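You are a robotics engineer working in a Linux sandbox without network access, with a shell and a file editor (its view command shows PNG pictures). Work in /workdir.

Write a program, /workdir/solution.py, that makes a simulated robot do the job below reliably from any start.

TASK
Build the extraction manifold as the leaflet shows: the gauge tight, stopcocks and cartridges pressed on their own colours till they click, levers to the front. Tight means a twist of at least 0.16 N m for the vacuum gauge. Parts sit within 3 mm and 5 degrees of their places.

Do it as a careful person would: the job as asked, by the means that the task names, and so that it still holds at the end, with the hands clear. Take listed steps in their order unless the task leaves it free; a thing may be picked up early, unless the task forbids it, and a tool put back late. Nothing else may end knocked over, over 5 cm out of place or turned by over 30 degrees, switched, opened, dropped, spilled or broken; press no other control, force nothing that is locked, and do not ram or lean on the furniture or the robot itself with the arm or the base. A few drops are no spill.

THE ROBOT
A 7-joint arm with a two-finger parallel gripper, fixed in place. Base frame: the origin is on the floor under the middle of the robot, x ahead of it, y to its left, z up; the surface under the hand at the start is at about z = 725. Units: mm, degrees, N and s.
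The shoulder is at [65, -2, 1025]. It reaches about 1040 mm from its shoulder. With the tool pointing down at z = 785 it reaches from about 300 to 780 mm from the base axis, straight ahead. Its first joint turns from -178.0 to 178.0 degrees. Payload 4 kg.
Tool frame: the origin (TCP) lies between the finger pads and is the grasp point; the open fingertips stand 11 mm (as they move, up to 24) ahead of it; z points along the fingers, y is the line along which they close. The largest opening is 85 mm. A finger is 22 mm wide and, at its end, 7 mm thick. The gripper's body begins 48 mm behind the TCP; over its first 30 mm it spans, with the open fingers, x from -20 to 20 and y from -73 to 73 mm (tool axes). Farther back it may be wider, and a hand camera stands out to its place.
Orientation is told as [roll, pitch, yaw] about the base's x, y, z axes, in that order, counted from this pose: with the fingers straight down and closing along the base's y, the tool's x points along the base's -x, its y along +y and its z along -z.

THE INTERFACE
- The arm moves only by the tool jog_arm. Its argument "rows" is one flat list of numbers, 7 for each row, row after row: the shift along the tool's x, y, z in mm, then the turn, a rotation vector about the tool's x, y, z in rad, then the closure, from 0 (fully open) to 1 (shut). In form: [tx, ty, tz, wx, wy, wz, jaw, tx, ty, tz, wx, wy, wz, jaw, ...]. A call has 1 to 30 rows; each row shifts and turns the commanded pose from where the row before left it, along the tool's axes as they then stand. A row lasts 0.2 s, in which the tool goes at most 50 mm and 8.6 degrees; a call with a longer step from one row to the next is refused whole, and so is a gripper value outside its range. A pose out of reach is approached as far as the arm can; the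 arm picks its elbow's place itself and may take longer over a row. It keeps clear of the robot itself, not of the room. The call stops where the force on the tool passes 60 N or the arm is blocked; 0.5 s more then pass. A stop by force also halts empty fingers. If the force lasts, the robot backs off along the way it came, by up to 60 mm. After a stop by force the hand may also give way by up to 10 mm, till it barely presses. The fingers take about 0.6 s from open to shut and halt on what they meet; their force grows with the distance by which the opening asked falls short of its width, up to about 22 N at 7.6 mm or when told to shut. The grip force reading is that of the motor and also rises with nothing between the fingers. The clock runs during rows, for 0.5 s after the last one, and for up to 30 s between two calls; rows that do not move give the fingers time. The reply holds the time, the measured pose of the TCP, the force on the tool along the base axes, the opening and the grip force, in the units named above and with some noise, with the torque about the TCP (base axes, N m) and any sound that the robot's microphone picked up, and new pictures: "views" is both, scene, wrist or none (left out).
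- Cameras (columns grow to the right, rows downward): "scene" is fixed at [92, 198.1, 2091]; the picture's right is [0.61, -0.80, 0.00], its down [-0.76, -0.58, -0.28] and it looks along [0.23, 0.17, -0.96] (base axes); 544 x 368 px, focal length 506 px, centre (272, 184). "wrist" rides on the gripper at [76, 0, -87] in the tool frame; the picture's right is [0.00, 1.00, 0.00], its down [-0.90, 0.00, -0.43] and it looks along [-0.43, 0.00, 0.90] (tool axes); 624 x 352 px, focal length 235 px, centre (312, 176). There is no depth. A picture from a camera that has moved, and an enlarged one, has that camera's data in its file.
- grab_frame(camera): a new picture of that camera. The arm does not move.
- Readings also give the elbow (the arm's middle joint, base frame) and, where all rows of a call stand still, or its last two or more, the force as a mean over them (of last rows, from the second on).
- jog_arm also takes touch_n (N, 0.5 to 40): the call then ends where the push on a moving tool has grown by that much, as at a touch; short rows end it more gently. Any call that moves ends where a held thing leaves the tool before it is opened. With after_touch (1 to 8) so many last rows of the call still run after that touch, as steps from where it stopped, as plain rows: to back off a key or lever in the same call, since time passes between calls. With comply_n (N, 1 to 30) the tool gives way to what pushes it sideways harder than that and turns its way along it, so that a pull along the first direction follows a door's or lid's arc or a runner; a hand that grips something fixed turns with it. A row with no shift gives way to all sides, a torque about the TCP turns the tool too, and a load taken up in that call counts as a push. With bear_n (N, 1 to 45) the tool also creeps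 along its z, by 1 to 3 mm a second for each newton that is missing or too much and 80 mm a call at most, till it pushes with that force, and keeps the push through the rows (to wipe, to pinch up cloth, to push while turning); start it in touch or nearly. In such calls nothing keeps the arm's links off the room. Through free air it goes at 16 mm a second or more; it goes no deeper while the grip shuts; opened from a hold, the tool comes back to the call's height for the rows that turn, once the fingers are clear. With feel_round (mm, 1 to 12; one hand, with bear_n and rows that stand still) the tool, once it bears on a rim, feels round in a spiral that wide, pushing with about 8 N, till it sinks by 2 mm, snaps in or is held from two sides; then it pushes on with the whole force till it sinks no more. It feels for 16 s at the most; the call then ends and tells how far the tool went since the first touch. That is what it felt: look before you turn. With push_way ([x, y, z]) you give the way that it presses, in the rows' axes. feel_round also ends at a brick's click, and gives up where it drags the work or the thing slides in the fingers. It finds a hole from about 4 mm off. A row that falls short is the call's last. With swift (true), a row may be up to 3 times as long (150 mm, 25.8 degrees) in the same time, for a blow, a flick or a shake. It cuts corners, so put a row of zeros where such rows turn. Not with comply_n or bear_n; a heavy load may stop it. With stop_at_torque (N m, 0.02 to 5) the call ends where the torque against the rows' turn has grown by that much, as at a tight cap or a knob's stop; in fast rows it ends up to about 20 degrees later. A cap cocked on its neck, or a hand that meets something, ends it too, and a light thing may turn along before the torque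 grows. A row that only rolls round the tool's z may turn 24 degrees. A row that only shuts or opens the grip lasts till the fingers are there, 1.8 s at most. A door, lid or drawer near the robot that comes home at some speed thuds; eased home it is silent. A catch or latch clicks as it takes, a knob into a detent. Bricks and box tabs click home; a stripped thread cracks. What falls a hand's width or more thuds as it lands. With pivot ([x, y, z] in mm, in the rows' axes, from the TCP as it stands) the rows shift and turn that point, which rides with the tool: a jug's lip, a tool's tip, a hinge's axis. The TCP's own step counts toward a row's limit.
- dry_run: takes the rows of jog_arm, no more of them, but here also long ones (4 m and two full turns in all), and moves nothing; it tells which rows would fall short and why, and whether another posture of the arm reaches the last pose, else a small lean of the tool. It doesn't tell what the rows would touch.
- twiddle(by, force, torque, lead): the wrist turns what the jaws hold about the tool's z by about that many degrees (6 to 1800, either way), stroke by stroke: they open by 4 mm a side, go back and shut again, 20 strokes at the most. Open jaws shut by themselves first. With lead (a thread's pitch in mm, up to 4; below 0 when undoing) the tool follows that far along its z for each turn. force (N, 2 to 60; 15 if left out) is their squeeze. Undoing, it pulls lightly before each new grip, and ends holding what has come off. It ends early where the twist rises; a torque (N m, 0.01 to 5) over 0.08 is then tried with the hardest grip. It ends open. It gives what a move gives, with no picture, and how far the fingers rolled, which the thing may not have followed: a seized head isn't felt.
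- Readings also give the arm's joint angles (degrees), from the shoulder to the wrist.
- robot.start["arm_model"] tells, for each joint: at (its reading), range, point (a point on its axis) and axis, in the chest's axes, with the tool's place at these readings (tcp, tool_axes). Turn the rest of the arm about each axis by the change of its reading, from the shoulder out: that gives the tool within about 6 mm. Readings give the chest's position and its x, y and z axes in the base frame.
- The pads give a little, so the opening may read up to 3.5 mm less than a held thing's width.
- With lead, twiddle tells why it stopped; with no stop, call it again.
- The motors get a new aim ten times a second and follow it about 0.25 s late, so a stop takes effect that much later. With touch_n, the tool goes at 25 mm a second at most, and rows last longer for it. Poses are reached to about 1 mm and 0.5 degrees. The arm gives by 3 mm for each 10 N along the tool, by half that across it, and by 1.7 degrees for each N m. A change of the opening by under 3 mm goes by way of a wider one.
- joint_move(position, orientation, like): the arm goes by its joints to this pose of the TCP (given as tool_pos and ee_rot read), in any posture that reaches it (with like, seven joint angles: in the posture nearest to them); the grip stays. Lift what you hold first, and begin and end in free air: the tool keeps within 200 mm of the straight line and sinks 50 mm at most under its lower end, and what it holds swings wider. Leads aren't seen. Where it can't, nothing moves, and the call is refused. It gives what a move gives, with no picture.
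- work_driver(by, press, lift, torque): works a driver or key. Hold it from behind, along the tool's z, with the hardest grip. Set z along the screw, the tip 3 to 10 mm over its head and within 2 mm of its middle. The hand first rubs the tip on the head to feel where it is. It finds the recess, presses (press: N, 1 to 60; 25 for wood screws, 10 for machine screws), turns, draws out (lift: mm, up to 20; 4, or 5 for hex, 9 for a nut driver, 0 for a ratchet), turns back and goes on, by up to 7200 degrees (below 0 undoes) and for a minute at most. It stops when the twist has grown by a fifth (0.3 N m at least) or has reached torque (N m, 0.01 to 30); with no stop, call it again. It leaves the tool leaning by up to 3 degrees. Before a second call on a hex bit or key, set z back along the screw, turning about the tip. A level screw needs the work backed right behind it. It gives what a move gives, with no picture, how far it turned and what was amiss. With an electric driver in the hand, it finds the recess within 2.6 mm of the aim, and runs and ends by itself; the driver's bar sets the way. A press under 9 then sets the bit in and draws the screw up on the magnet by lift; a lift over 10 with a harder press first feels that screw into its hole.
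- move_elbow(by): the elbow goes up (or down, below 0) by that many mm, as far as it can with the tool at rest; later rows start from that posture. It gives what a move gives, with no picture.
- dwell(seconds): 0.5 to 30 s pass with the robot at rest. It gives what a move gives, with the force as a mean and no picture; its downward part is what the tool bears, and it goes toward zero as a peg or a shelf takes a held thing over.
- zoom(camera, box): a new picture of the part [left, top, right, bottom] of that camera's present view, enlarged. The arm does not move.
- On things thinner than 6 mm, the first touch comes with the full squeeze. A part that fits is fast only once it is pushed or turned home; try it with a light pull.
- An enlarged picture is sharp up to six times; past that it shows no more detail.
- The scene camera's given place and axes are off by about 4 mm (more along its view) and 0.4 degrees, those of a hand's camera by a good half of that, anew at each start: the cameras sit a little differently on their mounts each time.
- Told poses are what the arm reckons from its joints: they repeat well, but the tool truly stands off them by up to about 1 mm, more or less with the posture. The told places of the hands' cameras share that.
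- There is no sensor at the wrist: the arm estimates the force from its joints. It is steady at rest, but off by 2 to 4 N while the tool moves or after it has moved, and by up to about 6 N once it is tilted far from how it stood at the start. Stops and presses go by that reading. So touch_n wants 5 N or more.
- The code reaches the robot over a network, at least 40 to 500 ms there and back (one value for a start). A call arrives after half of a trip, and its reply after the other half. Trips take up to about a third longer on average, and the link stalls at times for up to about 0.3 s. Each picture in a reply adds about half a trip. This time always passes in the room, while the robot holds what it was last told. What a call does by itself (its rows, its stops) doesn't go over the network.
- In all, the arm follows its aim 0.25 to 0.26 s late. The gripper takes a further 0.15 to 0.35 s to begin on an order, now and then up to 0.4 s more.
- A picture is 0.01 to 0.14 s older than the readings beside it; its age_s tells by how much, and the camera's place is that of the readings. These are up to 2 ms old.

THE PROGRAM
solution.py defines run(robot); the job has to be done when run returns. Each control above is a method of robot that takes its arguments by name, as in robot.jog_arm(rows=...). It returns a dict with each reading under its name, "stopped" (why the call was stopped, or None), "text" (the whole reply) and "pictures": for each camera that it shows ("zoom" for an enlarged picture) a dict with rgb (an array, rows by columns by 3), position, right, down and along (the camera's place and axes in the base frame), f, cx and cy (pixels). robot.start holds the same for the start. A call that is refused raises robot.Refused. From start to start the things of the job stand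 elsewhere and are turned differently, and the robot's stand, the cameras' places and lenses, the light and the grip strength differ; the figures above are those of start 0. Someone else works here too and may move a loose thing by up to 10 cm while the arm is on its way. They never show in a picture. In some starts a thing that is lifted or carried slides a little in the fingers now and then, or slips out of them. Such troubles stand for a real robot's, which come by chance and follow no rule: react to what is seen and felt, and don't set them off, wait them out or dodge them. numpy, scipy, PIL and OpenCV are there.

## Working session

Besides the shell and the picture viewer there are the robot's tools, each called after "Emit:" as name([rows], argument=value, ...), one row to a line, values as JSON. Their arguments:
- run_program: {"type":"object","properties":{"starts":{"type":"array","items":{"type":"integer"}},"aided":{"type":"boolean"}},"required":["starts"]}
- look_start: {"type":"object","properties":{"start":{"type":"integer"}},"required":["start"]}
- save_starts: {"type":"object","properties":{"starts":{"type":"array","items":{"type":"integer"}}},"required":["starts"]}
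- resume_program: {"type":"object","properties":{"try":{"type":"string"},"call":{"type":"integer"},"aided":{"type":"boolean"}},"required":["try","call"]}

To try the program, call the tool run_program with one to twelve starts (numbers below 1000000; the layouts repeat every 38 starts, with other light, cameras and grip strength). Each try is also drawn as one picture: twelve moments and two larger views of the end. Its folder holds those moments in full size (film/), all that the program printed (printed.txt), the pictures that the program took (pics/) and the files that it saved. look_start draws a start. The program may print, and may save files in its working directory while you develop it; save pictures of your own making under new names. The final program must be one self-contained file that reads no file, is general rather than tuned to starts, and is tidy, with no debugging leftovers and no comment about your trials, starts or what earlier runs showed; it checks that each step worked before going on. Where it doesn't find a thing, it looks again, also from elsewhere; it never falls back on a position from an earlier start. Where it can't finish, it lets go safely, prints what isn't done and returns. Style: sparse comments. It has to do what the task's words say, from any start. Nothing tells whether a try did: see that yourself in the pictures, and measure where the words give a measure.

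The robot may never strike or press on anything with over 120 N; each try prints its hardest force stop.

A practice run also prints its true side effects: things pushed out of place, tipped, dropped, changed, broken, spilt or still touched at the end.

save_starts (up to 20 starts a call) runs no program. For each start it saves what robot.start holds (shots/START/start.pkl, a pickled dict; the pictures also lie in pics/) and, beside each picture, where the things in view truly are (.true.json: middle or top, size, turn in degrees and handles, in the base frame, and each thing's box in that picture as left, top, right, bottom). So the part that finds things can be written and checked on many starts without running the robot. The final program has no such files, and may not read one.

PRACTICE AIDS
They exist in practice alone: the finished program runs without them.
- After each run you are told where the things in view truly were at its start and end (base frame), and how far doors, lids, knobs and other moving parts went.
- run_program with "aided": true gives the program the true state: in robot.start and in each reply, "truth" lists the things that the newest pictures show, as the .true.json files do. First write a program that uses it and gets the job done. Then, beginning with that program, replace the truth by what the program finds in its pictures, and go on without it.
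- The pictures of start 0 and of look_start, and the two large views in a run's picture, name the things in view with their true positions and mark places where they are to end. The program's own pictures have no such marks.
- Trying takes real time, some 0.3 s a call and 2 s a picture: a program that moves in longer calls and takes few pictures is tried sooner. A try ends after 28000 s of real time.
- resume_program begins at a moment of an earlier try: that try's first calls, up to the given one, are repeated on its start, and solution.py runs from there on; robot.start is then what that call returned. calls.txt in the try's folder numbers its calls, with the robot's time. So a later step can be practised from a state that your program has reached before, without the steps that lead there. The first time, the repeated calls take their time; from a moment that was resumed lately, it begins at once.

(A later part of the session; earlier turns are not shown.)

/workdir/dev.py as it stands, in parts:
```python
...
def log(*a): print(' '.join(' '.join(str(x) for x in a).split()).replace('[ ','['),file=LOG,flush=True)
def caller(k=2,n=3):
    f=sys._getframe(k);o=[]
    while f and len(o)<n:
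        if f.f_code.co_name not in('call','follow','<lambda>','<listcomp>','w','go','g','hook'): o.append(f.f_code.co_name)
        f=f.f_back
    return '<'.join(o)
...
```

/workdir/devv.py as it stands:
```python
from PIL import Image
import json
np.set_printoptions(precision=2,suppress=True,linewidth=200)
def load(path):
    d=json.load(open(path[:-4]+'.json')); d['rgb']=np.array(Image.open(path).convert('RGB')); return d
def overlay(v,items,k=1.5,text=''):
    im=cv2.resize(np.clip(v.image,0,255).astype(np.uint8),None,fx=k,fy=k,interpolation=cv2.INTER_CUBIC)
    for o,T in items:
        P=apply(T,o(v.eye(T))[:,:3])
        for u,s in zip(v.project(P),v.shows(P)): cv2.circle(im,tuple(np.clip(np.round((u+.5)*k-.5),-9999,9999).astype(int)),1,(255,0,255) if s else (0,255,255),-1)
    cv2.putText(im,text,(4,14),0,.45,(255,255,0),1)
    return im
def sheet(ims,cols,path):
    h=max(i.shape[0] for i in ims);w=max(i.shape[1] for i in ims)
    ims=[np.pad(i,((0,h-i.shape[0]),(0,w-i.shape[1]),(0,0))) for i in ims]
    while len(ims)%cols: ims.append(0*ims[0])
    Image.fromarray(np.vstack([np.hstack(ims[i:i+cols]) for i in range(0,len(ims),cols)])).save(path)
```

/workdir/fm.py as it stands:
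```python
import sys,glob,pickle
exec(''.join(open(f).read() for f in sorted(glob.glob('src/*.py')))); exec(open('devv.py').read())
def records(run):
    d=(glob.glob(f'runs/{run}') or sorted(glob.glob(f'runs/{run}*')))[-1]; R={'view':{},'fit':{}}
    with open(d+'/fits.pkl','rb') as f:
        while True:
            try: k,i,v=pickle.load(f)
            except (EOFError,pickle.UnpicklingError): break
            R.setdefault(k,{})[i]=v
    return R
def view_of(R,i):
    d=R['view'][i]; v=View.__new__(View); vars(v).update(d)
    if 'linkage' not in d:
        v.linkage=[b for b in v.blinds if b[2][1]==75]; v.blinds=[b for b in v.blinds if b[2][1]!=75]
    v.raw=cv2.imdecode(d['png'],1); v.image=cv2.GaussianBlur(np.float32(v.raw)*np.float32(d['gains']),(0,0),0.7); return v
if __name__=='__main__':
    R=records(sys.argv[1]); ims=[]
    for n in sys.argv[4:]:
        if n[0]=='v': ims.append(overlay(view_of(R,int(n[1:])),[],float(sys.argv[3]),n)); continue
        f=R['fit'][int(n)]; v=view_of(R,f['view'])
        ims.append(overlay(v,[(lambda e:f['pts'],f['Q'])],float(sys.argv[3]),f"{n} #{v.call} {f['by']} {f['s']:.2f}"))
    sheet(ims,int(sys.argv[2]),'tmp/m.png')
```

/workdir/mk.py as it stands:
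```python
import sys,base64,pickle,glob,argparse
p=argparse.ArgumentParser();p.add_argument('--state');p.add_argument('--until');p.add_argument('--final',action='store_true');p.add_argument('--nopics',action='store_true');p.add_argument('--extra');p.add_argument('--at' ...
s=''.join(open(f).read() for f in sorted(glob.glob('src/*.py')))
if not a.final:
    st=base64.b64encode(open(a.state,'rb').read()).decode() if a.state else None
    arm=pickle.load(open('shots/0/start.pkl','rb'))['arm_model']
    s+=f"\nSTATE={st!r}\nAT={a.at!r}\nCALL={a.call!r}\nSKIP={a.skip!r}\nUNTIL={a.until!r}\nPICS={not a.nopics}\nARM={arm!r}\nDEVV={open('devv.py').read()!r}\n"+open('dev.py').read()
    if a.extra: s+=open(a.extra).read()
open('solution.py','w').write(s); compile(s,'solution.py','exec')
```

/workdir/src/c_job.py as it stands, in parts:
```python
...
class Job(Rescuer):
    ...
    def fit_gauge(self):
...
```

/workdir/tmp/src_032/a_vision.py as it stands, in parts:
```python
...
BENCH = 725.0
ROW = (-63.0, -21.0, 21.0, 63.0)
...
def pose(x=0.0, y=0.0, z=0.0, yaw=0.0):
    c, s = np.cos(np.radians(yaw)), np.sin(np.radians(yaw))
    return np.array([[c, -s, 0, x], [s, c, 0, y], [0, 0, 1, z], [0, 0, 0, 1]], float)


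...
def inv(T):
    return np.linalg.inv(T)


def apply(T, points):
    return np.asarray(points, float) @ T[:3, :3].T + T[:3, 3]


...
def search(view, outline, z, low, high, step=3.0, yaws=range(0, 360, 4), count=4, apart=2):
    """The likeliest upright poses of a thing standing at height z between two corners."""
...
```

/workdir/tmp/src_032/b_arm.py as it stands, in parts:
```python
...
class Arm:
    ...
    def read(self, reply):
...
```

Emit:
run_program(starts=[59,629,611,614,617,620,623,626,634], aided=true)

```text
start 59: the program ran to its end; ended at 792 s after 498 calls; force stops 0; side effects: none; picture: runs/042_start59/film.png
truly, at the start (base frame, mm): vacuum tank middle [479.0, 453.0, 771.0], turned -6.0 degrees; grey tube rack middle [272.0, 533.0, 760.0], turned -134.0 degrees; collection tube middle [129.0, 686.0, 763.0], turned -33.0 degrees; collection tube middle [164.0, 663.0, 763.0], turned -33.0 degrees; collection tube middle [199.0, 640.0, 763.0], turned -33.0 degrees; collection tube middle [235.0, 617.0, 763.0], turned -33.0 degrees; manifold lid middle [249.0, 853.0, 739.0], turned 13.0 degrees; red stopcock middle [649.0, 241.0, 762.0], turned -44.0 degrees; red cartridge middle [672.0, 305.0, 763.0], turned -59.0 degrees; yellow stopcock middle [605.0, 316.0, 762.0], turned -79.0 degrees; yellow cartridge middle [715.0, 233.0, 763.0], turned -59.0 degrees; green stopcock middle [671.0, 204.0, 762.0], turned -29.0 degrees; green cartridge middle [651.0, 341.0, 763.0], turned -59.0 degrees; blue stopcock middle [627.0, 279.0, 762.0], turned -69.0 degrees; blue cartridge middle [694.0, 269.0, 763.0], turned -59.0 degrees; vacuum gauge middle [730.0, 315.0, 760.0], turned -59.0 degrees
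truly, at the end (base frame, mm): vacuum tank middle [479.0, 453.0, 771.0], turned -6.0 degrees; grey tube rack middle [446.0, 458.0, 773.0], turned 174.0 degrees; collection tube middle [383.0, 464.0, 775.0], turned -82.0 degrees; manifold lid middle [447.0, 457.0, 826.0], turned -6.0 degrees; red stopcock middle [384.0, 459.0, 849.0], turned -6.0 degrees; red cartridge middle [384.0, 464.0, 893.0], turned -35.0 degrees; yellow stopcock middle [425.0, 455.0, 849.0], turned -6.0 degrees; yellow cartridge middle [426.0, 459.0, 893.0], turned -30.0 degrees; green stopcock middle [467.0, 450.0, 849.0], turned -7.0 degrees; green cartridge middle [468.0, 455.0, 893.0], turned -34.0 degrees; blue stopcock middle [509.0, 445.0, 849.0], turned -7.0 degrees; blue cartridge middle [510.0, 450.0, 893.0], turned -31.0 degrees; vacuum gauge middle [591.0, 440.0, 774.0], turned 89.0 degrees; leaflet middle [683.0, 679.0, 858.0], turned -41.0 degrees; white fittings stand middle [687.0, 289.0, 739.0], turned -60.0 degrees
The manifold is built.

start 629: the program ran to its end; ended at 732 s after 446 calls; force stops 0; side effects: none; picture: runs/042_start629/film.png
truly, at the start (base frame, mm): vacuum tank middle [479.0, 453.0, 771.0], turned -6.0 degrees; grey tube rack middle [272.0, 533.0, 760.0], turned -134.0 degrees; collection tube middle [129.0, 686.0, 763.0], turned -33.0 degrees; collection tube middle [164.0, 663.0, 763.0], turned -33.0 degrees; collection tube middle [199.0, 640.0, 763.0], turned -33.0 degrees; collection tube middle [235.0, 617.0, 763.0], turned -33.0 degrees; manifold lid middle [249.0, 853.0, 739.0], turned 13.0 degrees; red stopcock middle [649.0, 241.0, 762.0], turned -44.0 degrees; red cartridge middle [672.0, 305.0, 763.0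], turned -59.0 degrees; yellow stopcock middle [605.0, 316.0, 762.0], turned -79.0 degrees; yellow cartridge middle [715.0, 233.0, 763.0], turned -59.0 degrees; green stopcock middle [671.0, 204.0, 762.0], turned -29.0 degrees; green cartridge middle [651.0, 341.0, 763.0], turned -59.0 degrees; blue stopcock middle [627.0, 279.0, 762.0], turned -69.0 degrees; blue cartridge middle [694.0, 269.0, 763.0], turned -59.0 degrees; vacuum gauge middle [730.0, 315.0, 760.0], turned -59.0 degrees
truly, at the end (base frame, mm): vacuum tank middle [479.0, 453.0, 771.0], turned -6.0 degrees; grey tube rack middle [447.0, 457.0, 773.0], turned 173.0 degrees; manifold lid middle [446.0, 456.0, 826.0], turned -6.0 degrees; red stopcock middle [383.0, 458.0, 849.0], turned -6.0 degrees; red cartridge middle [383.0, 463.0, 893.0], turned -32.0 degrees; yellow stopcock middle [424.0, 453.0, 849.0], turned -6.0 degrees; yellow cartridge middle [425.0, 458.0, 893.0], turned -34.0 degrees; green stopcock middle [466.0, 449.0, 849.0], turned -6.0 degrees; green cartridge middle [467.0, 454.0, 893.0], turned -35.0 degrees; blue stopcock middle [508.0, 444.0, 849.0], turned -7.0 degrees; blue cartridge middle [509.0, 449.0, 893.0], turned -33.0 degrees; vacuum gauge middle [591.0, 440.0, 774.0], turned 89.0 degrees; leaflet middle [683.0, 679.0, 858.0], turned -41.0 degrees; white fittings stand middle [686.0, 289.0, 739.0], turned -59.0 degrees
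The manifold is built.

start 611: the program ran to its end; ended at 819 s after 427 calls; force stops 0; side effects: none; picture: runs/042_start611/film.png
truly, at the start (base frame, mm): vacuum tank middle [480.0, 381.0, 771.0], turned -145.0 degrees; grey tube rack middle [92.0, 536.0, 760.0], turned -47.0 degrees; collection tube middle [84.0, 651.0, 763.0], turned -37.0 degrees; collection tube middle [117.0, 626.0, 763.0], turned -37.0 degrees; collection tube middle [151.0, 601.0, 763.0], turned -37.0 degrees; collection tube middle [185.0, 576.0, 763.0], turned -37.0 degrees; manifold lid middle [283.0, 435.0, 739.0], turned -146.0 degrees; red stopcock middle [580.0, 199.0, 762.0], turned -38.0 degrees; red cartridge middle [596.0, 265.0, 763.0], turned -53.0 degrees; yellow stopcock middle [527.0, 268.0, 762.0], turned -73.0 degrees; yellow cartridge middle [646.0, 198.0, 763.0], turned -53.0 degrees; green stopcock middle [606.0, 165.0, 762.0], turned -23.0 degrees; green cartridge middle [570.0, 299.0, 763.0], turned -53.0 degrees; blue stopcock middle [553.0, 234.0, 762.0], turned -63.0 degrees; blue cartridge middle [621.0, 232.0, 763.0], turned -53.0 degrees; vacuum gauge middle [651.0, 281.0, 760.0], turned -53.0 degrees
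truly, at the end (base frame, mm): vacuum tank middle [480.0, 381.0, 771.0], turned -145.0 degrees; grey tube rack middle [509.0, 400.0, 773.0], turned -145.0 degrees; manifold lid middle [507.0, 401.0, 826.0], turned -146.0 degrees; red stopcock middle [556.0, 440.0, 849.0], turned -146.0 degrees; red cartridge middle [559.0, 436.0, 893.0], turned -27.0 degrees; yellow stopcock middle [521.0, 416.0, 849.0], turned -145.0 degrees; yellow cartridge middle [524.0, 412.0, 893.0], turned -27.0 degrees; green stopcock middle [487.0, 393.0, 849.0], turned -146.0 degrees; green cartridge middle [490.0, 389.0, 893.0], turned -56.0 degrees; blue stopcock middle [452.0, 369.0, 849.0], turned -145.0 degrees; blue cartridge middle [455.0, 365.0, 893.0], turned -28.0 degrees; vacuum gauge middle [387.0, 317.0, 774.0], turned 65.0 degrees; white fittings stand middle [611.0, 251.0, 739.0], turned -53.0 degrees; leaflet middle [658.0, 563.0, 858.0], turned -46.0 degrees
The manifold is built.

start 614: the program ran to its end; ended at 732 s after 436 calls; force stops 0; side effects: none; picture: runs/042_start614/film.png
truly, at the start (base frame, mm): vacuum tank middle [518.0, -44.0, 771.0], turned -2.0 degrees; grey tube rack middle [422.0, 144.0, 760.0], turned -174.0 degrees; collection tube middle [480.0, 388.0, 763.0], turned -128.0 degrees; collection tube middle [454.0, 355.0, 763.0], turned -128.0 degrees; collection tube middle [429.0, 322.0, 763.0], turned -128.0 degrees; collection tube middle [403.0, 289.0, 763.0], turned -128.0 degrees; manifold lid middle [582.0, 160.0, 739.0], turned -90.0 degrees; red stopcock middle [350.0, -255.0, 762.0], turned -68.0 degrees; red cartridge middle [397.0, -206.0, 763.0], turned -83.0 degrees; yellow stopcock middle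 [339.0, -169.0, 762.0], turned -103.0 degrees; yellow cartridge middle [407.0, -289.0, 763.0], turned -83.0 degrees; green stopcock middle [356.0, -298.0, 762.0], turned -53.0 degrees; green cartridge middle [391.0, -164.0, 763.0], turned -83.0 degrees; blue stopcock middle [344.0, -212.0, 762.0], turned -93.0 degrees; blue cartridge middle [402.0, -247.0, 763.0], turned -83.0 degrees; vacuum gauge middle [453.0, -220.0, 760.0], turned -83.0 degrees
truly, at the end (base frame, mm): vacuum tank middle [517.0, -44.0, 771.0], turned -2.0 degrees; manifold lid middle [484.0, -43.0, 826.0], turned -2.0 degrees; red stopcock middle [421.0, -45.0, 849.0], turned -2.0 degrees; red cartridge middle [422.0, -41.0, 893.0], turned -66.0 degrees; yellow stopcock middle [463.0, -47.0, 849.0], turned -2.0 degrees; yellow cartridge middle [463.0, -42.0, 893.0], turned -64.0 degrees; green stopcock middle [505.0, -48.0, 849.0], turned -2.0 degrees; green cartridge middle [505.0, -43.0, 893.0], turned -65.0 degrees; blue stopcock middle [547.0, -50.0, 849.0], turned -2.0 degrees; blue cartridge middle [548.0, -45.0, 893.0], turned -66.0 degrees; vacuum gauge middle [630.0, -48.0, 774.0], turned 13.0 degrees; leaflet middle [814.0, 57.0, 858.0], turned -85.0 degrees; white fittings stand middle [403.0, -225.0, 739.0], turned -83.0 degrees
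The manifold is built.

start 617: the program ran to its end; ended at 779 s after 441 calls; force stops 0; side effects: none; picture: runs/042_start617/film.png
truly, at the start (base frame, mm): vacuum tank middle [440.0, 467.0, 771.0], turned -126.0 degrees; grey tube rack middle [91.0, 564.0, 760.0], turned -37.0 degrees; collection tube middle [118.0, 675.0, 763.0], turned -43.0 degrees; collection tube middle [149.0, 646.0, 763.0], turned -43.0 degrees; collection tube middle [180.0, 617.0, 763.0], turned -43.0 degrees; collection tube middle [210.0, 588.0, 763.0], turned -43.0 degrees; manifold lid middle [291.0, 747.0, 739.0], turned 122.0 degrees; red stopcock middle [606.0, 221.0, 762.0], turned 0.0 degrees; red cartridge middle [578.0, 283.0, 763.0], turned -15.0 degrees; yellow stopcock middle [523.0, 243.0, 762.0], turned -35.0 degrees; yellow cartridge middle [659.0, 261.0, 763.0], turned -15.0 degrees; green stopcock middle [648.0, 210.0, 762.0], turned 15.0 degrees; green cartridge middle [538.0, 294.0, 763.0], turned -15.0 degrees; blue stopcock middle [564.0, 232.0, 762.0], turned -25.0 degrees; blue cartridge middle [619.0, 272.0, 763.0], turned -15.0 degrees; vacuum gauge middle [612.0, 330.0, 760.0], turned -15.0 degrees
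truly, at the end (base frame, mm): vacuum tank middle [439.0, 467.0, 771.0], turned -126.0 degrees; grey tube rack middle [459.0, 493.0, 773.0], turned -126.0 degrees; manifold lid middle [459.0, 494.0, 826.0], turned -126.0 degrees; red stopcock middle [492.0, 548.0, 849.0], turned -126.0 degrees; red cartridge middle [496.0, 545.0, 893.0], turned -4.0 degrees; yellow stopcock middle [468.0, 514.0, 849.0], turned -126.0 degrees; yellow cartridge middle [471.0, 511.0, 893.0], turned 26.0 degrees; green stopcock middle [443.0, 480.0, 849.0], turned -126.0 degrees; green cartridge middle [447.0, 478.0, 893.0], turned -8.0 degrees; blue stopcock middle [418.0, 446.0, 849.0], turned -126.0 degrees; blue cartridge middle [422.0, 444.0, 893.0], turned 27.0 degrees; vacuum gauge middle [373.0, 376.0, 774.0], turned 70.0 degrees; white fittings stand middle [599.0, 281.0, 739.0], turned -15.0 degrees; leaflet middle [565.0, 780.0, 858.0], turned -45.0 degrees; white tube stand middle [164.0, 632.0, 738.0], turned -43.0 degrees
The manifold is built.

start 620: the program ran to its end; ended at 758 s after 418 calls; force stops 0; side effects: none; picture: runs/042_start620/film.png
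truly, at the start (base frame, mm): vacuum tank middle [252.0, 441.0, 771.0], turned 35.0 degrees; grey tube rack middle [21.0, 486.0, 760.0], turned -44.0 degrees; collection tube middle [20.0, 647.0, 763.0], turned -41.0 degrees; collection tube middle [51.0, 619.0, 763.0], turned -41.0 degrees; collection tube middle [83.0, 592.0, 763.0], turned -41.0 degrees; collection tube middle [114.0, 564.0, 763.0], turned -41.0 degrees; manifold lid middle [138.0, 763.0, 739.0], turned 71.0 degrees; red stopcock middle [476.0, 51.0, 762.0], turned -32.0 degrees; red cartridge middle [485.0, 119.0, 763.0], turned -47.0 degrees; yellow stopcock middle [417.0, 115.0, 762.0], turned -67.0 degrees; yellow cartridge middle [542.0, 58.0, 763.0], turned -47.0 degrees; green stopcock middle [506.0, 20.0, 762.0], turned -17.0 degrees; green cartridge middle [456.0, 150.0, 763.0], turned -47.0 degrees; blue stopcock middle [446.0, 84.0, 762.0], turned -57.0 degrees; blue cartridge middle [514.0, 88.0, 763.0], turned -47.0 degrees; vacuum gauge middle [539.0, 141.0, 760.0], turned -47.0 degrees
truly, at the end (base frame, mm): vacuum tank middle [252.0, 441.0, 771.0], turned 35.0 degrees; grey tube rack middle [225.0, 421.0, 773.0], turned -145.0 degrees; manifold lid middle [225.0, 421.0, 826.0], turned 35.0 degrees; red stopcock middle [176.0, 381.0, 849.0], turned 35.0 degrees; red cartridge middle [174.0, 385.0, 893.0], turned 9.0 degrees; yellow stopcock middle [211.0, 405.0, 849.0], turned 35.0 degrees; yellow cartridge middle [208.0, 409.0, 893.0], turned 10.0 degrees; green stopcock middle [245.0, 429.0, 849.0], turned 34.0 degrees; green cartridge middle [243.0, 433.0, 893.0], turned 9.0 degrees; blue stopcock middle [280.0, 453.0, 849.0], turned 35.0 degrees; blue cartridge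 middle [278.0, 457.0, 893.0], turned 10.0 degrees; vacuum gauge middle [345.0, 505.0, 774.0], turned 81.0 degrees; leaflet middle [494.0, 617.0, 858.0], turned -39.0 degrees; white tube stand middle [67.0, 605.0, 738.0], turned -41.0 degrees
The manifold is built.

start 623: the program ran to its end; ended at 706 s after 438 calls; force stops 0; side effects: none; picture: runs/042_start623/film.png
truly, at the start (base frame, mm): vacuum tank middle [232.0, 517.0, 771.0], turned -146.0 degrees; grey tube rack middle [-29.0, 641.0, 760.0], turned -45.0 degrees; collection tube middle [-9.0, 744.0, 763.0], turned -43.0 degrees; collection tube middle [22.0, 715.0, 763.0], turned -43.0 degrees; collection tube middle [53.0, 687.0, 763.0], turned -43.0 degrees; collection tube middle [84.0, 658.0, 763.0], turned -43.0 degrees; manifold lid middle [149.0, 790.0, 739.0], turned 92.0 degrees; red stopcock middle [422.0, 347.0, 762.0], turned -26.0 degrees; red cartridge middle [424.0, 415.0, 763.0], turned -41.0 degrees; yellow stopcock middle [357.0, 405.0, 762.0], turned -61.0 degrees; yellow cartridge middle [487.0, 360.0, 763.0], turned -41.0 degrees; green stopcock middle [455.0, 319.0, 762.0], turned -11.0 degrees; green cartridge middle [393.0, 443.0, 763.0], turned -41.0 degrees; blue stopcock middle [389.0, 376.0, 762.0], turned -51.0 degrees; blue cartridge middle [456.0, 387.0, 763.0], turned -41.0 degrees; vacuum gauge middle [476.0, 442.0, 760.0], turned -41.0 degrees
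truly, at the end (base frame, mm): vacuum tank middle [232.0, 518.0, 771.0], turned -147.0 degrees; grey tube rack middle [259.0, 535.0, 773.0], turned -147.0 degrees; manifold lid middle [258.0, 536.0, 826.0], turned -147.0 degrees; red stopcock middle [308.0, 575.0, 849.0], turned -146.0 degrees; red cartridge middle [311.0, 571.0, 893.0], turned -32.0 degrees; yellow stopcock middle [273.0, 551.0, 849.0], turned -146.0 degrees; yellow cartridge middle [276.0, 548.0, 893.0], turned -32.0 degrees; green stopcock middle [238.0, 528.0, 849.0], turned -146.0 degrees; green cartridge middle [241.0, 525.0, 893.0], turned -32.0 degrees; blue stopcock middle [203.0, 505.0, 849.0], turned -146.0 degrees; blue cartridge middle [206.0, 502.0, 893.0], turned -33.0 degrees; vacuum gauge middle [137.0, 455.0, 774.0], turned 100.0 degrees; white fittings stand middle [442.0, 404.0, 739.0], turned -41.0 degrees; white tube stand middle [37.0, 701.0, 738.0], turned -43.0 degrees; leaflet middle [492.0, 773.0, 858.0], turned -39.0 degrees
The manifold is built.

start 626: the program ran to its end; ended at 733 s after 420 calls; force stops 0; side effects: none; picture: runs/042_start626/film.png
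truly, at the start (base frame, mm): vacuum tank middle [377.0, 441.0, 771.0], turned -124.0 degrees; grey tube rack middle [71.0, 537.0, 760.0], turned -38.0 degrees; collection tube middle [86.0, 641.0, 763.0], turned -44.0 degrees; collection tube middle [116.0, 612.0, 763.0], turned -44.0 degrees; collection tube middle [146.0, 583.0, 763.0], turned -44.0 degrees; collection tube middle [176.0, 553.0, 763.0], turned -44.0 degrees; manifold lid middle [225.0, 656.0, 739.0], turned 146.0 degrees; red stopcock middle [463.0, 237.0, 762.0], turned -34.0 degrees; red cartridge middle [474.0, 305.0, 763.0], turned -49.0 degrees; yellow stopcock middle [406.0, 303.0, 762.0], turned -69.0 degrees; yellow cartridge middle [529.0, 241.0, 763.0], turned -49.0 degrees; green stopcock middle [492.0, 205.0, 762.0], turned -19.0 degrees; green cartridge middle [447.0, 336.0, 763.0], turned -49.0 degrees; blue stopcock middle [434.0, 271.0, 762.0], turned -59.0 degrees; blue cartridge middle [502.0, 273.0, 763.0], turned -49.0 degrees; vacuum gauge middle [529.0, 324.0, 760.0], turned -49.0 degrees
truly, at the end (base frame, mm): vacuum tank middle [377.0, 441.0, 771.0], turned -124.0 degrees; grey tube rack middle [395.0, 469.0, 773.0], turned -124.0 degrees; manifold lid middle [397.0, 469.0, 826.0], turned -124.0 degrees; red stopcock middle [428.0, 523.0, 849.0], turned -124.0 degrees; red cartridge middle [432.0, 521.0, 893.0], turned -34.0 degrees; yellow stopcock middle [404.0, 489.0, 849.0], turned -124.0 degrees; yellow cartridge middle [408.0, 486.0, 893.0], turned -34.0 degrees; green stopcock middle [381.0, 454.0, 849.0], turned -124.0 degrees; green cartridge middle [385.0, 451.0, 893.0], turned -34.0 degrees; blue stopcock middle [357.0, 419.0, 849.0], turned -123.0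 degrees; blue cartridge middle [361.0, 417.0, 893.0], turned -34.0 degrees; vacuum gauge middle [314.0, 348.0, 774.0], turned 74.0 degrees; white fittings stand middle [491.0, 291.0, 739.0], turned -49.0 degrees; white tube stand middle [131.0, 597.0, 738.0], turned -44.0 degrees; leaflet middle [649.0, 675.0, 858.0], turned -39.0 degrees
The manifold is built.

start 634: the program ran to its end; ended at 729 s after 401 calls; force stops 0; side effects: none; picture: runs/042_start634/film.png
truly, at the start (base frame, mm): vacuum tank middle [373.0, 423.0, 771.0], turned -147.0 degrees; grey tube rack middle [59.0, 541.0, 760.0], turned 136.0 degrees; collection tube middle [94.0, 663.0, 763.0], turned -48.0 degrees; collection tube middle [122.0, 631.0, 763.0], turned -48.0 degrees; collection tube middle [150.0, 600.0, 763.0], turned -48.0 degrees; collection tube middle [178.0, 569.0, 763.0], turned -48.0 degrees; manifold lid middle [226.0, 737.0, 739.0], turned -110.0 degrees; red stopcock middle [564.0, 289.0, 762.0], turned -24.0 degrees; red cartridge middle [563.0, 357.0, 763.0], turned -39.0 degrees; yellow stopcock middle [496.0, 344.0, 762.0], turned -59.0 degrees; yellow cartridge middle [629.0, 305.0, 763.0], turned -39.0 degrees; green stopcock middle [598.0, 263.0, 762.0], turned -9.0 degrees; green cartridge middle [531.0, 384.0, 763.0], turned -39.0 degrees; blue stopcock middle [530.0, 317.0, 762.0], turned -49.0 degrees; blue cartridge middle [596.0, 331.0, 763.0], turned -39.0 degrees; vacuum gauge middle [614.0, 386.0, 760.0], turned -39.0 degrees
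truly, at the end (base frame, mm): vacuum tank middle [373.0, 423.0, 771.0], turned -147.0 degrees; grey tube rack middle [400.0, 441.0, 773.0], turned 33.0 degrees; manifold lid middle [401.0, 442.0, 826.0], turned -146.0 degrees; red stopcock middle [451.0, 480.0, 849.0], turned -146.0 degrees; red cartridge middle [453.0, 476.0, 893.0], turned -31.0 degrees; yellow stopcock middle [416.0, 457.0, 849.0], turned -146.0 degrees; yellow cartridge middle [418.0, 453.0, 893.0], turned -37.0 degrees; green stopcock middle [381.0, 434.0, 849.0], turned -146.0 degrees; green cartridge middle [383.0, 430.0, 893.0], turned -28.0 degrees; blue stopcock middle [346.0, 411.0, 849.0], turned -147.0 degrees; blue cartridge middle [348.0, 407.0, 893.0], turned -28.0 degrees; vacuum gauge middle [278.0, 362.0, 774.0], turned 79.0 degrees; white fittings stand middle [582.0, 347.0, 739.0], turned -39.0 degrees; leaflet middle [596.0, 638.0, 858.0], turned -47.0 degrees; white tube stand middle [136.0, 616.0, 738.0], turned -48.0 degrees
The manifold is built.
```

```bash
cd /workdir && cat > tmp/chk.py <<'E'
from off import *
import re
for d in sorted(glob.glob(f'runs/{sys.argv[1]}_*')):
    R=records(d[5:]); L=open(d+'/log.txt').read()
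    last={}
    call=int(re.search(r'=== red stopcock at call (\d+)',L).group(1)) if '=== red stopcock' in L else 1e9
    for i,v in sorted(R['view'].items()):
        t=v['truth'] or []
        tb=[x for x in t if x['name']=='collection tube']; rk=[x for x in t if x['name'].endswith('rack')]; tk=[x for x in t if x['name'].endswith('tank')]
        if len(tb)==4 and rk and tk and v['call']<call: last=dict(tb=tb,rk=rk[0],tk=tk[0],call=v['call'])
    T=pose(*last['tk']['centre'][:2],BENCH,last['tk']['yaw'])@pose(-33)
    P=np.array(sorted(apply(inv(T),x['centre']).round(1).tolist() for x in last['tb'])); P[:,0]-=ROW
    tw=[float(x) for x in re.findall(r'twists<fit_gauge.* M(\S+)',L)][-8:]
    print(d[5:],'tubes off',np.hypot(P[:,0],P[:,1]).round(1),'z',P[:,2],'tilt',[x['tilt'] for x in last['tb']],'rack',apply(inv(T),last['rk']['centre']).round(1),'twist',(np.array(tw[4:])-np.mean(tw[:4])).round(2))
    for l in L.split('\n'):
        if l.startswith('!!!') or 'SLID' in l: print('    ',l[:150])
E
./py tmp/chk.py 042; ls runs/042_start59 | head -40 | tr '\n' ' '
```

```text
042_start59 tubes off [1.1 2.4 1.7 0.2] z [50. 50. 50. 50.] tilt [0, 0, 0, 0] rack [-0.3  1.5 48. ] twist [0.29 0.27 0.51 0.62]
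     !!! gauge ('it is out of reach',) choose<pick<set_gauge<fit_gauge TRUTH []
     HOLD rack SLID [0. -0.5 5.2 0. 0. 0. ] tilt 0.1 err [-0.6 -0.7 -0.2] yaw -0.5 true tilt 0
     !!! lid ('it is out of reach',) choose<pick<fetch<fit_lid TRUTH [([249.0, 853.0, 739.0], 13.0, 0, [725.0, 753.0])]
     !!! lid ('it is out of reach',) choose<pick<fetch<fit_lid TRUTH [([259.0, 823.0, 739.0], 30.0, 0, [725.0, 753.0])]
042_start611 tubes off [1.4 1.8 2.1 2. ] z [50. 50. 50. 50.] tilt [0, 0, 0, 0] rack [-1.7  1.1 48. ] twist [0.71 0.69 0.41 0.32]
042_start614 tubes off [1.1 1.  0.4 1. ] z [50. 50. 50. 50.] tilt [0, 0, 0, 0] rack [-0.  -0.2 48. ] twist [0.25 0.3  0.45 0.67]
042_start617 tubes off [1.7 1.4 1.2 0.9] z [50. 50. 50. 50.] tilt [0, 0, 0, 0] rack [ 0.2  0.9 48. ] twist [0.11 0.44 0.22 0.38]
     HOLD tube 1 SLID [0.1 -0.3 -1.3 0. -0.2 0. ] tilt 0.2 err [-0.5 -0.4 1.1] yaw -0.4 true tilt 1
042_start620 tubes off [1.  1.1 2.1 1.2] z [50. 50. 50. 50.] tilt [0, 0, 0, 0] rack [-0.6 -0.9 48. ] twist [0.35 0.36 0.17 0.27]
     HOLD tube 1 SLID [0.1 0.1 -1.9 0. -0.3 0. ] tilt 0.1 err [2. 0.3 0.4] yaw -0.9 true tilt 0
042_start623 tubes off [1.5 1.4 1.2 1.1] z [50. 50. 50. 50.] tilt [0, 0, 0, 0] rack [ 1.1  0.4 48. ] twist [0.3  0.12 0.16 0.3 ]
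042_start626 tubes off [1.6 1.3 1.7 1.5] z [50. 50. 50. 50.] tilt [0, 0, 0, 0] rack [-0.3 -0.7 48. ] twist [0.3  0.35 0.67 0.74]
042_start629 tubes off [2.  0.8 1.2 1.4] z [50. 50. 50. 50.] tilt [0, 0, 0, 0] rack [ 0.8  0.6 48. ] twist [0.51 0.19 0.37 0.72]
     !!! gauge ('it is out of reach',) choose<pick<set_gauge<fit_gauge TRUTH [([730.0, 315.0, 760.0], -59.0, 0, [744.0, 776.0])]
     !!! lid ('it is out of reach',) choose<pick<fetch<fit_lid TRUTH [([249.0, 853.0, 739.0], 13.0, 0, [725.0, 753.0])]
     !!! lid ('it is out of reach',) choose<pick<fetch<fit_lid TRUTH [([260.0, 823.0, 739.0], 30.0, 0, [725.0, 753.0])]
042_start634 tubes off [0.9 0.7 1.2 0.9] z [50. 50. 50. 50.] tilt [0, 0, 0, 0] rack [ 0.6 -0.4 48. ] twist [0.64 0.52 0.49 0.34]
calls.txt film film.png fits.pkl log.txt pics printed.txt solution.py state_0.pkl state_112.pkl state_134.pkl state_154.pkl state_175.pkl state_199.pkl state_219.pkl state_266.pkl state_294.pkl state_322.pkl state_362.pkl state_392.pkl state_418.pkl state_443.pkl state_46.pkl state_470.pkl state_52.pkl 
```

View /workdir/runs/042_start59/film.png

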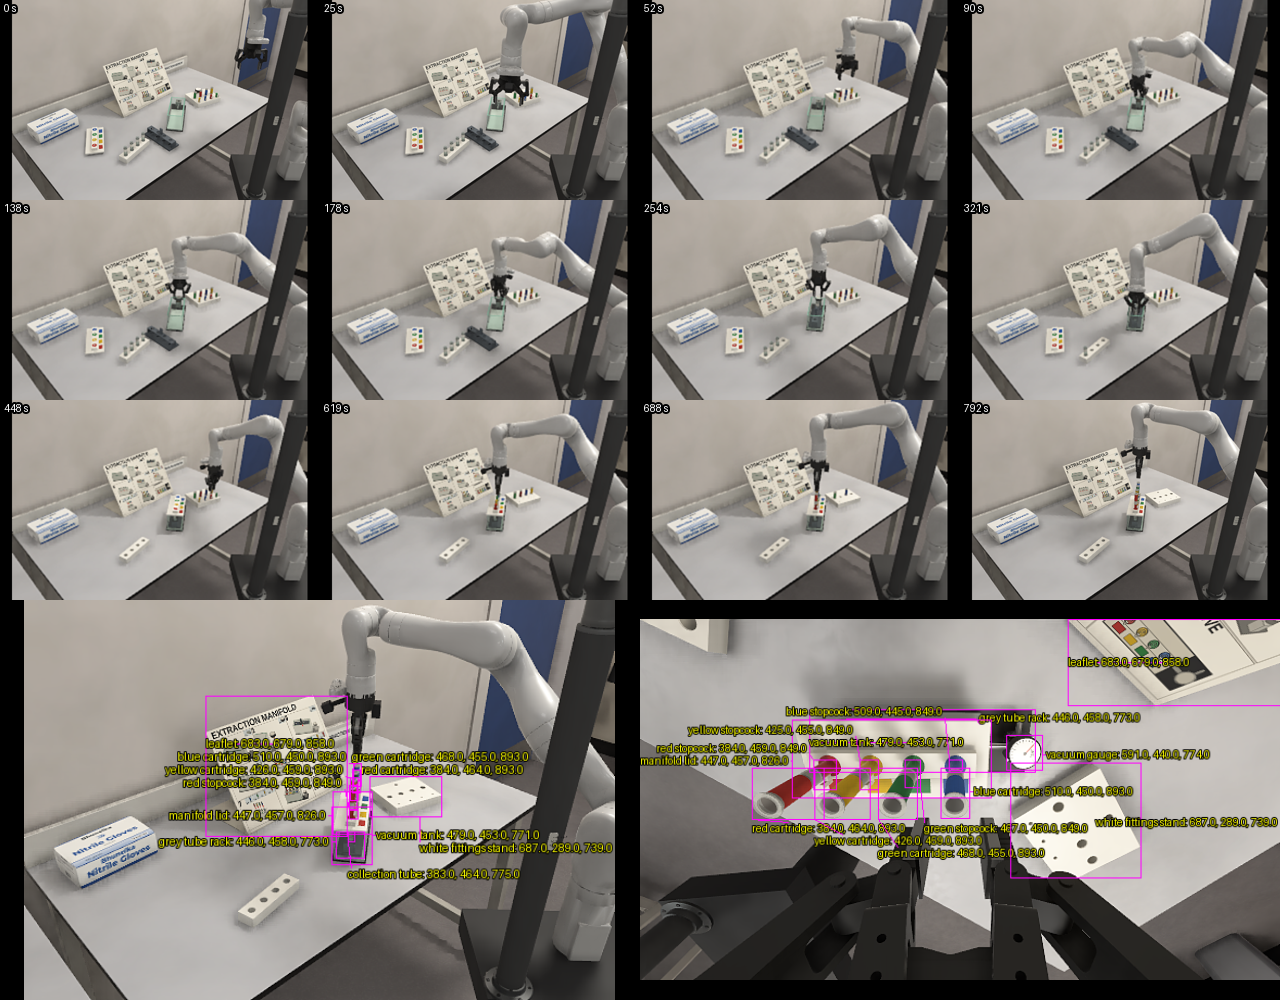

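```bash
cd /workdir && cat > tmp/t31.py <<'E'
import glob,re,os,numpy as np
idle=[];acc=[];rej=[]
for d in sorted(glob.glob('runs/0*')):
    if not os.path.exists(d+'/log.txt'): continue
    L=open(d+'/log.txt').read()
    tw=np.array([float(x) for x in re.findall(r'twists<fit_gauge.* M(\S+)',L)])
    if len(tw)<8 or len(tw)%8: continue
    tw=tw.reshape(-1,8)
    for i,t in enumerate(tw):
        idle+=list(t[:4]-t[:4].mean()); x=t[4:]-t[:4].mean()
        (acc if i==len(tw)-1 else rej).append((round(x.mean(),2),round(x.max(),2),d[5:]))
print('idle sd',np.std(idle)*(4/3)**.5,np.abs(idle).max(),len(acc)); print(sorted(acc)[:10]); print(sorted(rej))
E
python3 tmp/t31.py | sed 's/np.float64//g'; grep -E "^#.*(stroke|twists)" runs/042_start623/log.txt | grep -v grip | tail -12 | cut -c1-170
```

```text
idle sd 0.052873322529363685 0.11 17
[((0.22), (0.3), '042_start623'), ((0.25), (0.35), '032_start66'), ((0.29), (0.36), '042_start620'), ((0.29), (0.44), '042_start617'), ((0.33), (0.41), '032_start64'), ((0.36), (0.64), '032_start95'), ((0.38), (0.5), '032_start61'), ((0.42), (0.67), '042_start614'), ((0.43), (0.62), '042_start59'), ((0.43), (0.68), '029_start25')]
[]
#68 124.2 30 stroke<fit_gauge stop_=0.3 [137.5,454.8,800.0] [-0.2,0.0,174.8] F[0.0,-5.1,1.7] M0.04 w39.5 j51,104,-44
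#69 126.3 7 stroke<fit_gauge stop_=0.3 [137.5,455.1,799.8] [-0.2,-0.1,120.4] F[-1.5,-2.1,0.9] M-0.03 w39.5 j63,104,-92
#76 148.2 30 stroke<fit_gauge stop_=0.3 [137.6,454.6,798.5] [-0.2,-0.5,174.7] F[0.2,-1.1,1.0] M0.12 w39.5 j52,104,-43
#77 149.7 7 stroke<fit_gauge stop_=0.3 [138.1,455.2,798.9] [-0.1,-0.5,152.6] F[-0.2,-0.6,1.1] M-0.27 w39.5 j57,104,-62 >> TORQUE
#80 154.0 2 twists<fit_gauge [138.7,454.7,797.7] [0.2,0.1,175.9] F[1.8,-0.9,0.3] M0.03 w50.5 j52,103,-43
#81 155.1 2 twists<fit_gauge [138.0,455.5,798.0] [-0.1,0.0,172.7] F[1.4,0.0,-0.2] M0.01 w50.5 j53,104,-45
#82 156.1 2 twists<fit_gauge [138.0,455.6,798.3] [-0.1,-0.1,169.8] F[0.3,-0.8,0.1] M-0.04 w50.5 j53,104,-48
#83 157.2 2 twists<fit_gauge [138.2,455.6,798.5] [-0.1,-0.1,166.7] F[-1.1,-0.5,0.6] M-0.1 w50.5 j54,104,-50
#85 160.2 2 twists<fit_gauge [137.8,455.4,798.5] [-0.1,-0.1,164.2] F[-0.6,0.6,1.1] M0.27 w40.0 j54,104,-53
#86 161.2 2 twists<fit_gauge [138.5,455.1,798.5] [0.0,-0.1,160.9] F[0.4,-0.7,1.9] M0.1 w39.5 j55,104,-56
#87 162.3 2 twists<fit_gauge [138.5,455.1,798.4] [0.0,-0.1,157.9] F[0.2,-0.6,2.4] M0.14 w39.5 j55,104,-58
#88 163.3 2 twists<fit_gauge [138.6,454.9,798.3] [-0.1,-0.1,155.1] F[-1.0,-0.9,3.1] M0.27 w39.2 j56,104,-61
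```

```bash
cd /workdir && python3 mk.py --final && wc -l solution.py && python3 - <<'E'
import ast,re,collections
s=open('solution.py').read(); t=ast.parse(s)
words=collections.Counter(re.findall(r'[A-Za-z_]\w*',s))
for n in ast.walk(t):
    if isinstance(n,(ast.FunctionDef,ast.ClassDef)) and words[n.name]<2: print('unused def',n.name)
    if isinstance(n,ast.FunctionDef):
        st={x.id for x in ast.walk(n) if isinstance(x,ast.Name) and isinstance(x.ctx,ast.Store)}|{a.arg for a in n.args.args}
        ld={x.id for x in ast.walk(n) if isinstance(x,ast.Name) and isinstance(x.ctx,ast.Load)}
        u=st-ld-{'_','self'}
        if u: print('unused local',n.name,u)
for n in t.body:
    if isinstance(n,ast.Assign):
        for x in ast.walk(n.targets[0]):
            if isinstance(x,ast.Name) and words[x.id]<2: print('unused const',x.id)
    if isinstance(n,(ast.Import,ast.ImportFrom)):
        for a in n.names:
            if words[a.asname or a.name]<2: print('unused import',a.name)
print([ (i+1,len(l)) for i,l in enumerate(s.split('\n')) if len(l)>125])
print(re.findall(r'.*(?:open\(|print\(|truth|pickle|sleep).*',s))
E
python3 -m pyflakes solution.py 2>&1 | head; mkdir -p tmp/src_043 && cp src/* tmp/src_043/
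```

```text
1877 solution.py
[(216, 127), (516, 128), (720, 135), (1056, 127), (1443, 132), (1530, 129), (1623, 136), (1691, 127)]
['                print(f"{name}: {trouble}")', '    print("Not done: " + ", ".join(name for name, _ in steps) if steps else "The manifold is built.")']
python3.13: No module named pyflakes
```

```bash
cd /workdir && awk 'length>120 {print FILENAME":"FNR": "$0}' src/*.py
```

```text
src/a_vision.py:216:     return np.vstack([arc(0, 0, 66, 6.8, DARK, 24), arc(0, 0, 66, 8, LIGHT, 24), barrel(eye, 8, 0.7, 66, EITHER)[:36]] + label)
src/a_vision.py:311:     """A picture with its camera. Boxes in `blinds` hide what is behind them, those in `linkage` only where it is black."""
src/a_vision.py:404:         return peak[i, j], offsets[j + 1] + 0.25 * (after - before)[i, j] / np.maximum((2 * at - before - after)[i, j], 1e-9)
src/a_vision.py:516:     poses = [pose(*depth * ray) @ T @ nudge([0, 0, 0, 0, tilt, 0]) for depth in range(-24, 25, 2) for tilt in range(-30, 31, 6)]
src/b_arm.py:139:             if np.hypot(*miss[:2]) < within and abs(miss[2]) < 1 and abs(wrap(heading_of(self.now) - heading_of(tool))) < 0.6 * within:
src/c_job.py:234:                 if share > 0.45 and abs(T[2, 3] - z) < 45 and closer.shows(apply(T, thing.corners)).mean() > 0.7 and not taken:
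src/c_job.py:310:         """Goes over a place on a large thing, and measures the thing. `heading` tells the camera's side from its pose."""
src/c_job.py:594:                 view.blinds += [(self.where(thing), np.subtract(low, more), np.add(high, more)) for low, high in thing.boxes]
src/c_job.py:621:         over = np.r_[arm.shoulder[:2] + unit(out) * np.clip(np.linalg.norm(out), 340, 850), max(point[2] + height, self.top() + 45)]
src/c_job.py:672:         """Ways to take a fallen part across its upper end, or else from end to end, or the gauge askew: (grasp, cost)."""
src/c_job.py:708:             if np.linalg.norm(slopes(image, LIGHT, 1.0, 0.04), axis=2)[seen].max() < 0.7 or np.linalg.norm(T[:3, 3] - near) < 70:
src/c_job.py:767:             held[:3, :3] = Rotation.from_rotvec(np.cross(held[:3, 2], held[:3, 2] * [1, 0, 1])).as_matrix() @ held[:3, :3]
src/c_job.py:801:         ways = [(way, fit(view, gauge_outline, way @ GAUGE_SLOT, UPRIGHT, (6, 4, 2.5, 1.5, 0.8))[1]) for way in (T, T @ REVERSED[TRAY])]
src/c_job.py:849:                 self.pick(GAUGE, 14, TANK, [(GAUGE.grasp(h, lean), place @ pose(yaw=-h), 15, 0) for h in range(0, 360, 15)])
src/c_job.py:869:         path = [raised(self.swung(arm.aim, span * share), -1 - sink * share) for share in np.linspace(0, 1, int(span / 8) + 2)]
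src/c_job.py:995:         """Holds the white lever against the lid's coloured field. Tells whether the stopcock has turned in the fingers."""
```

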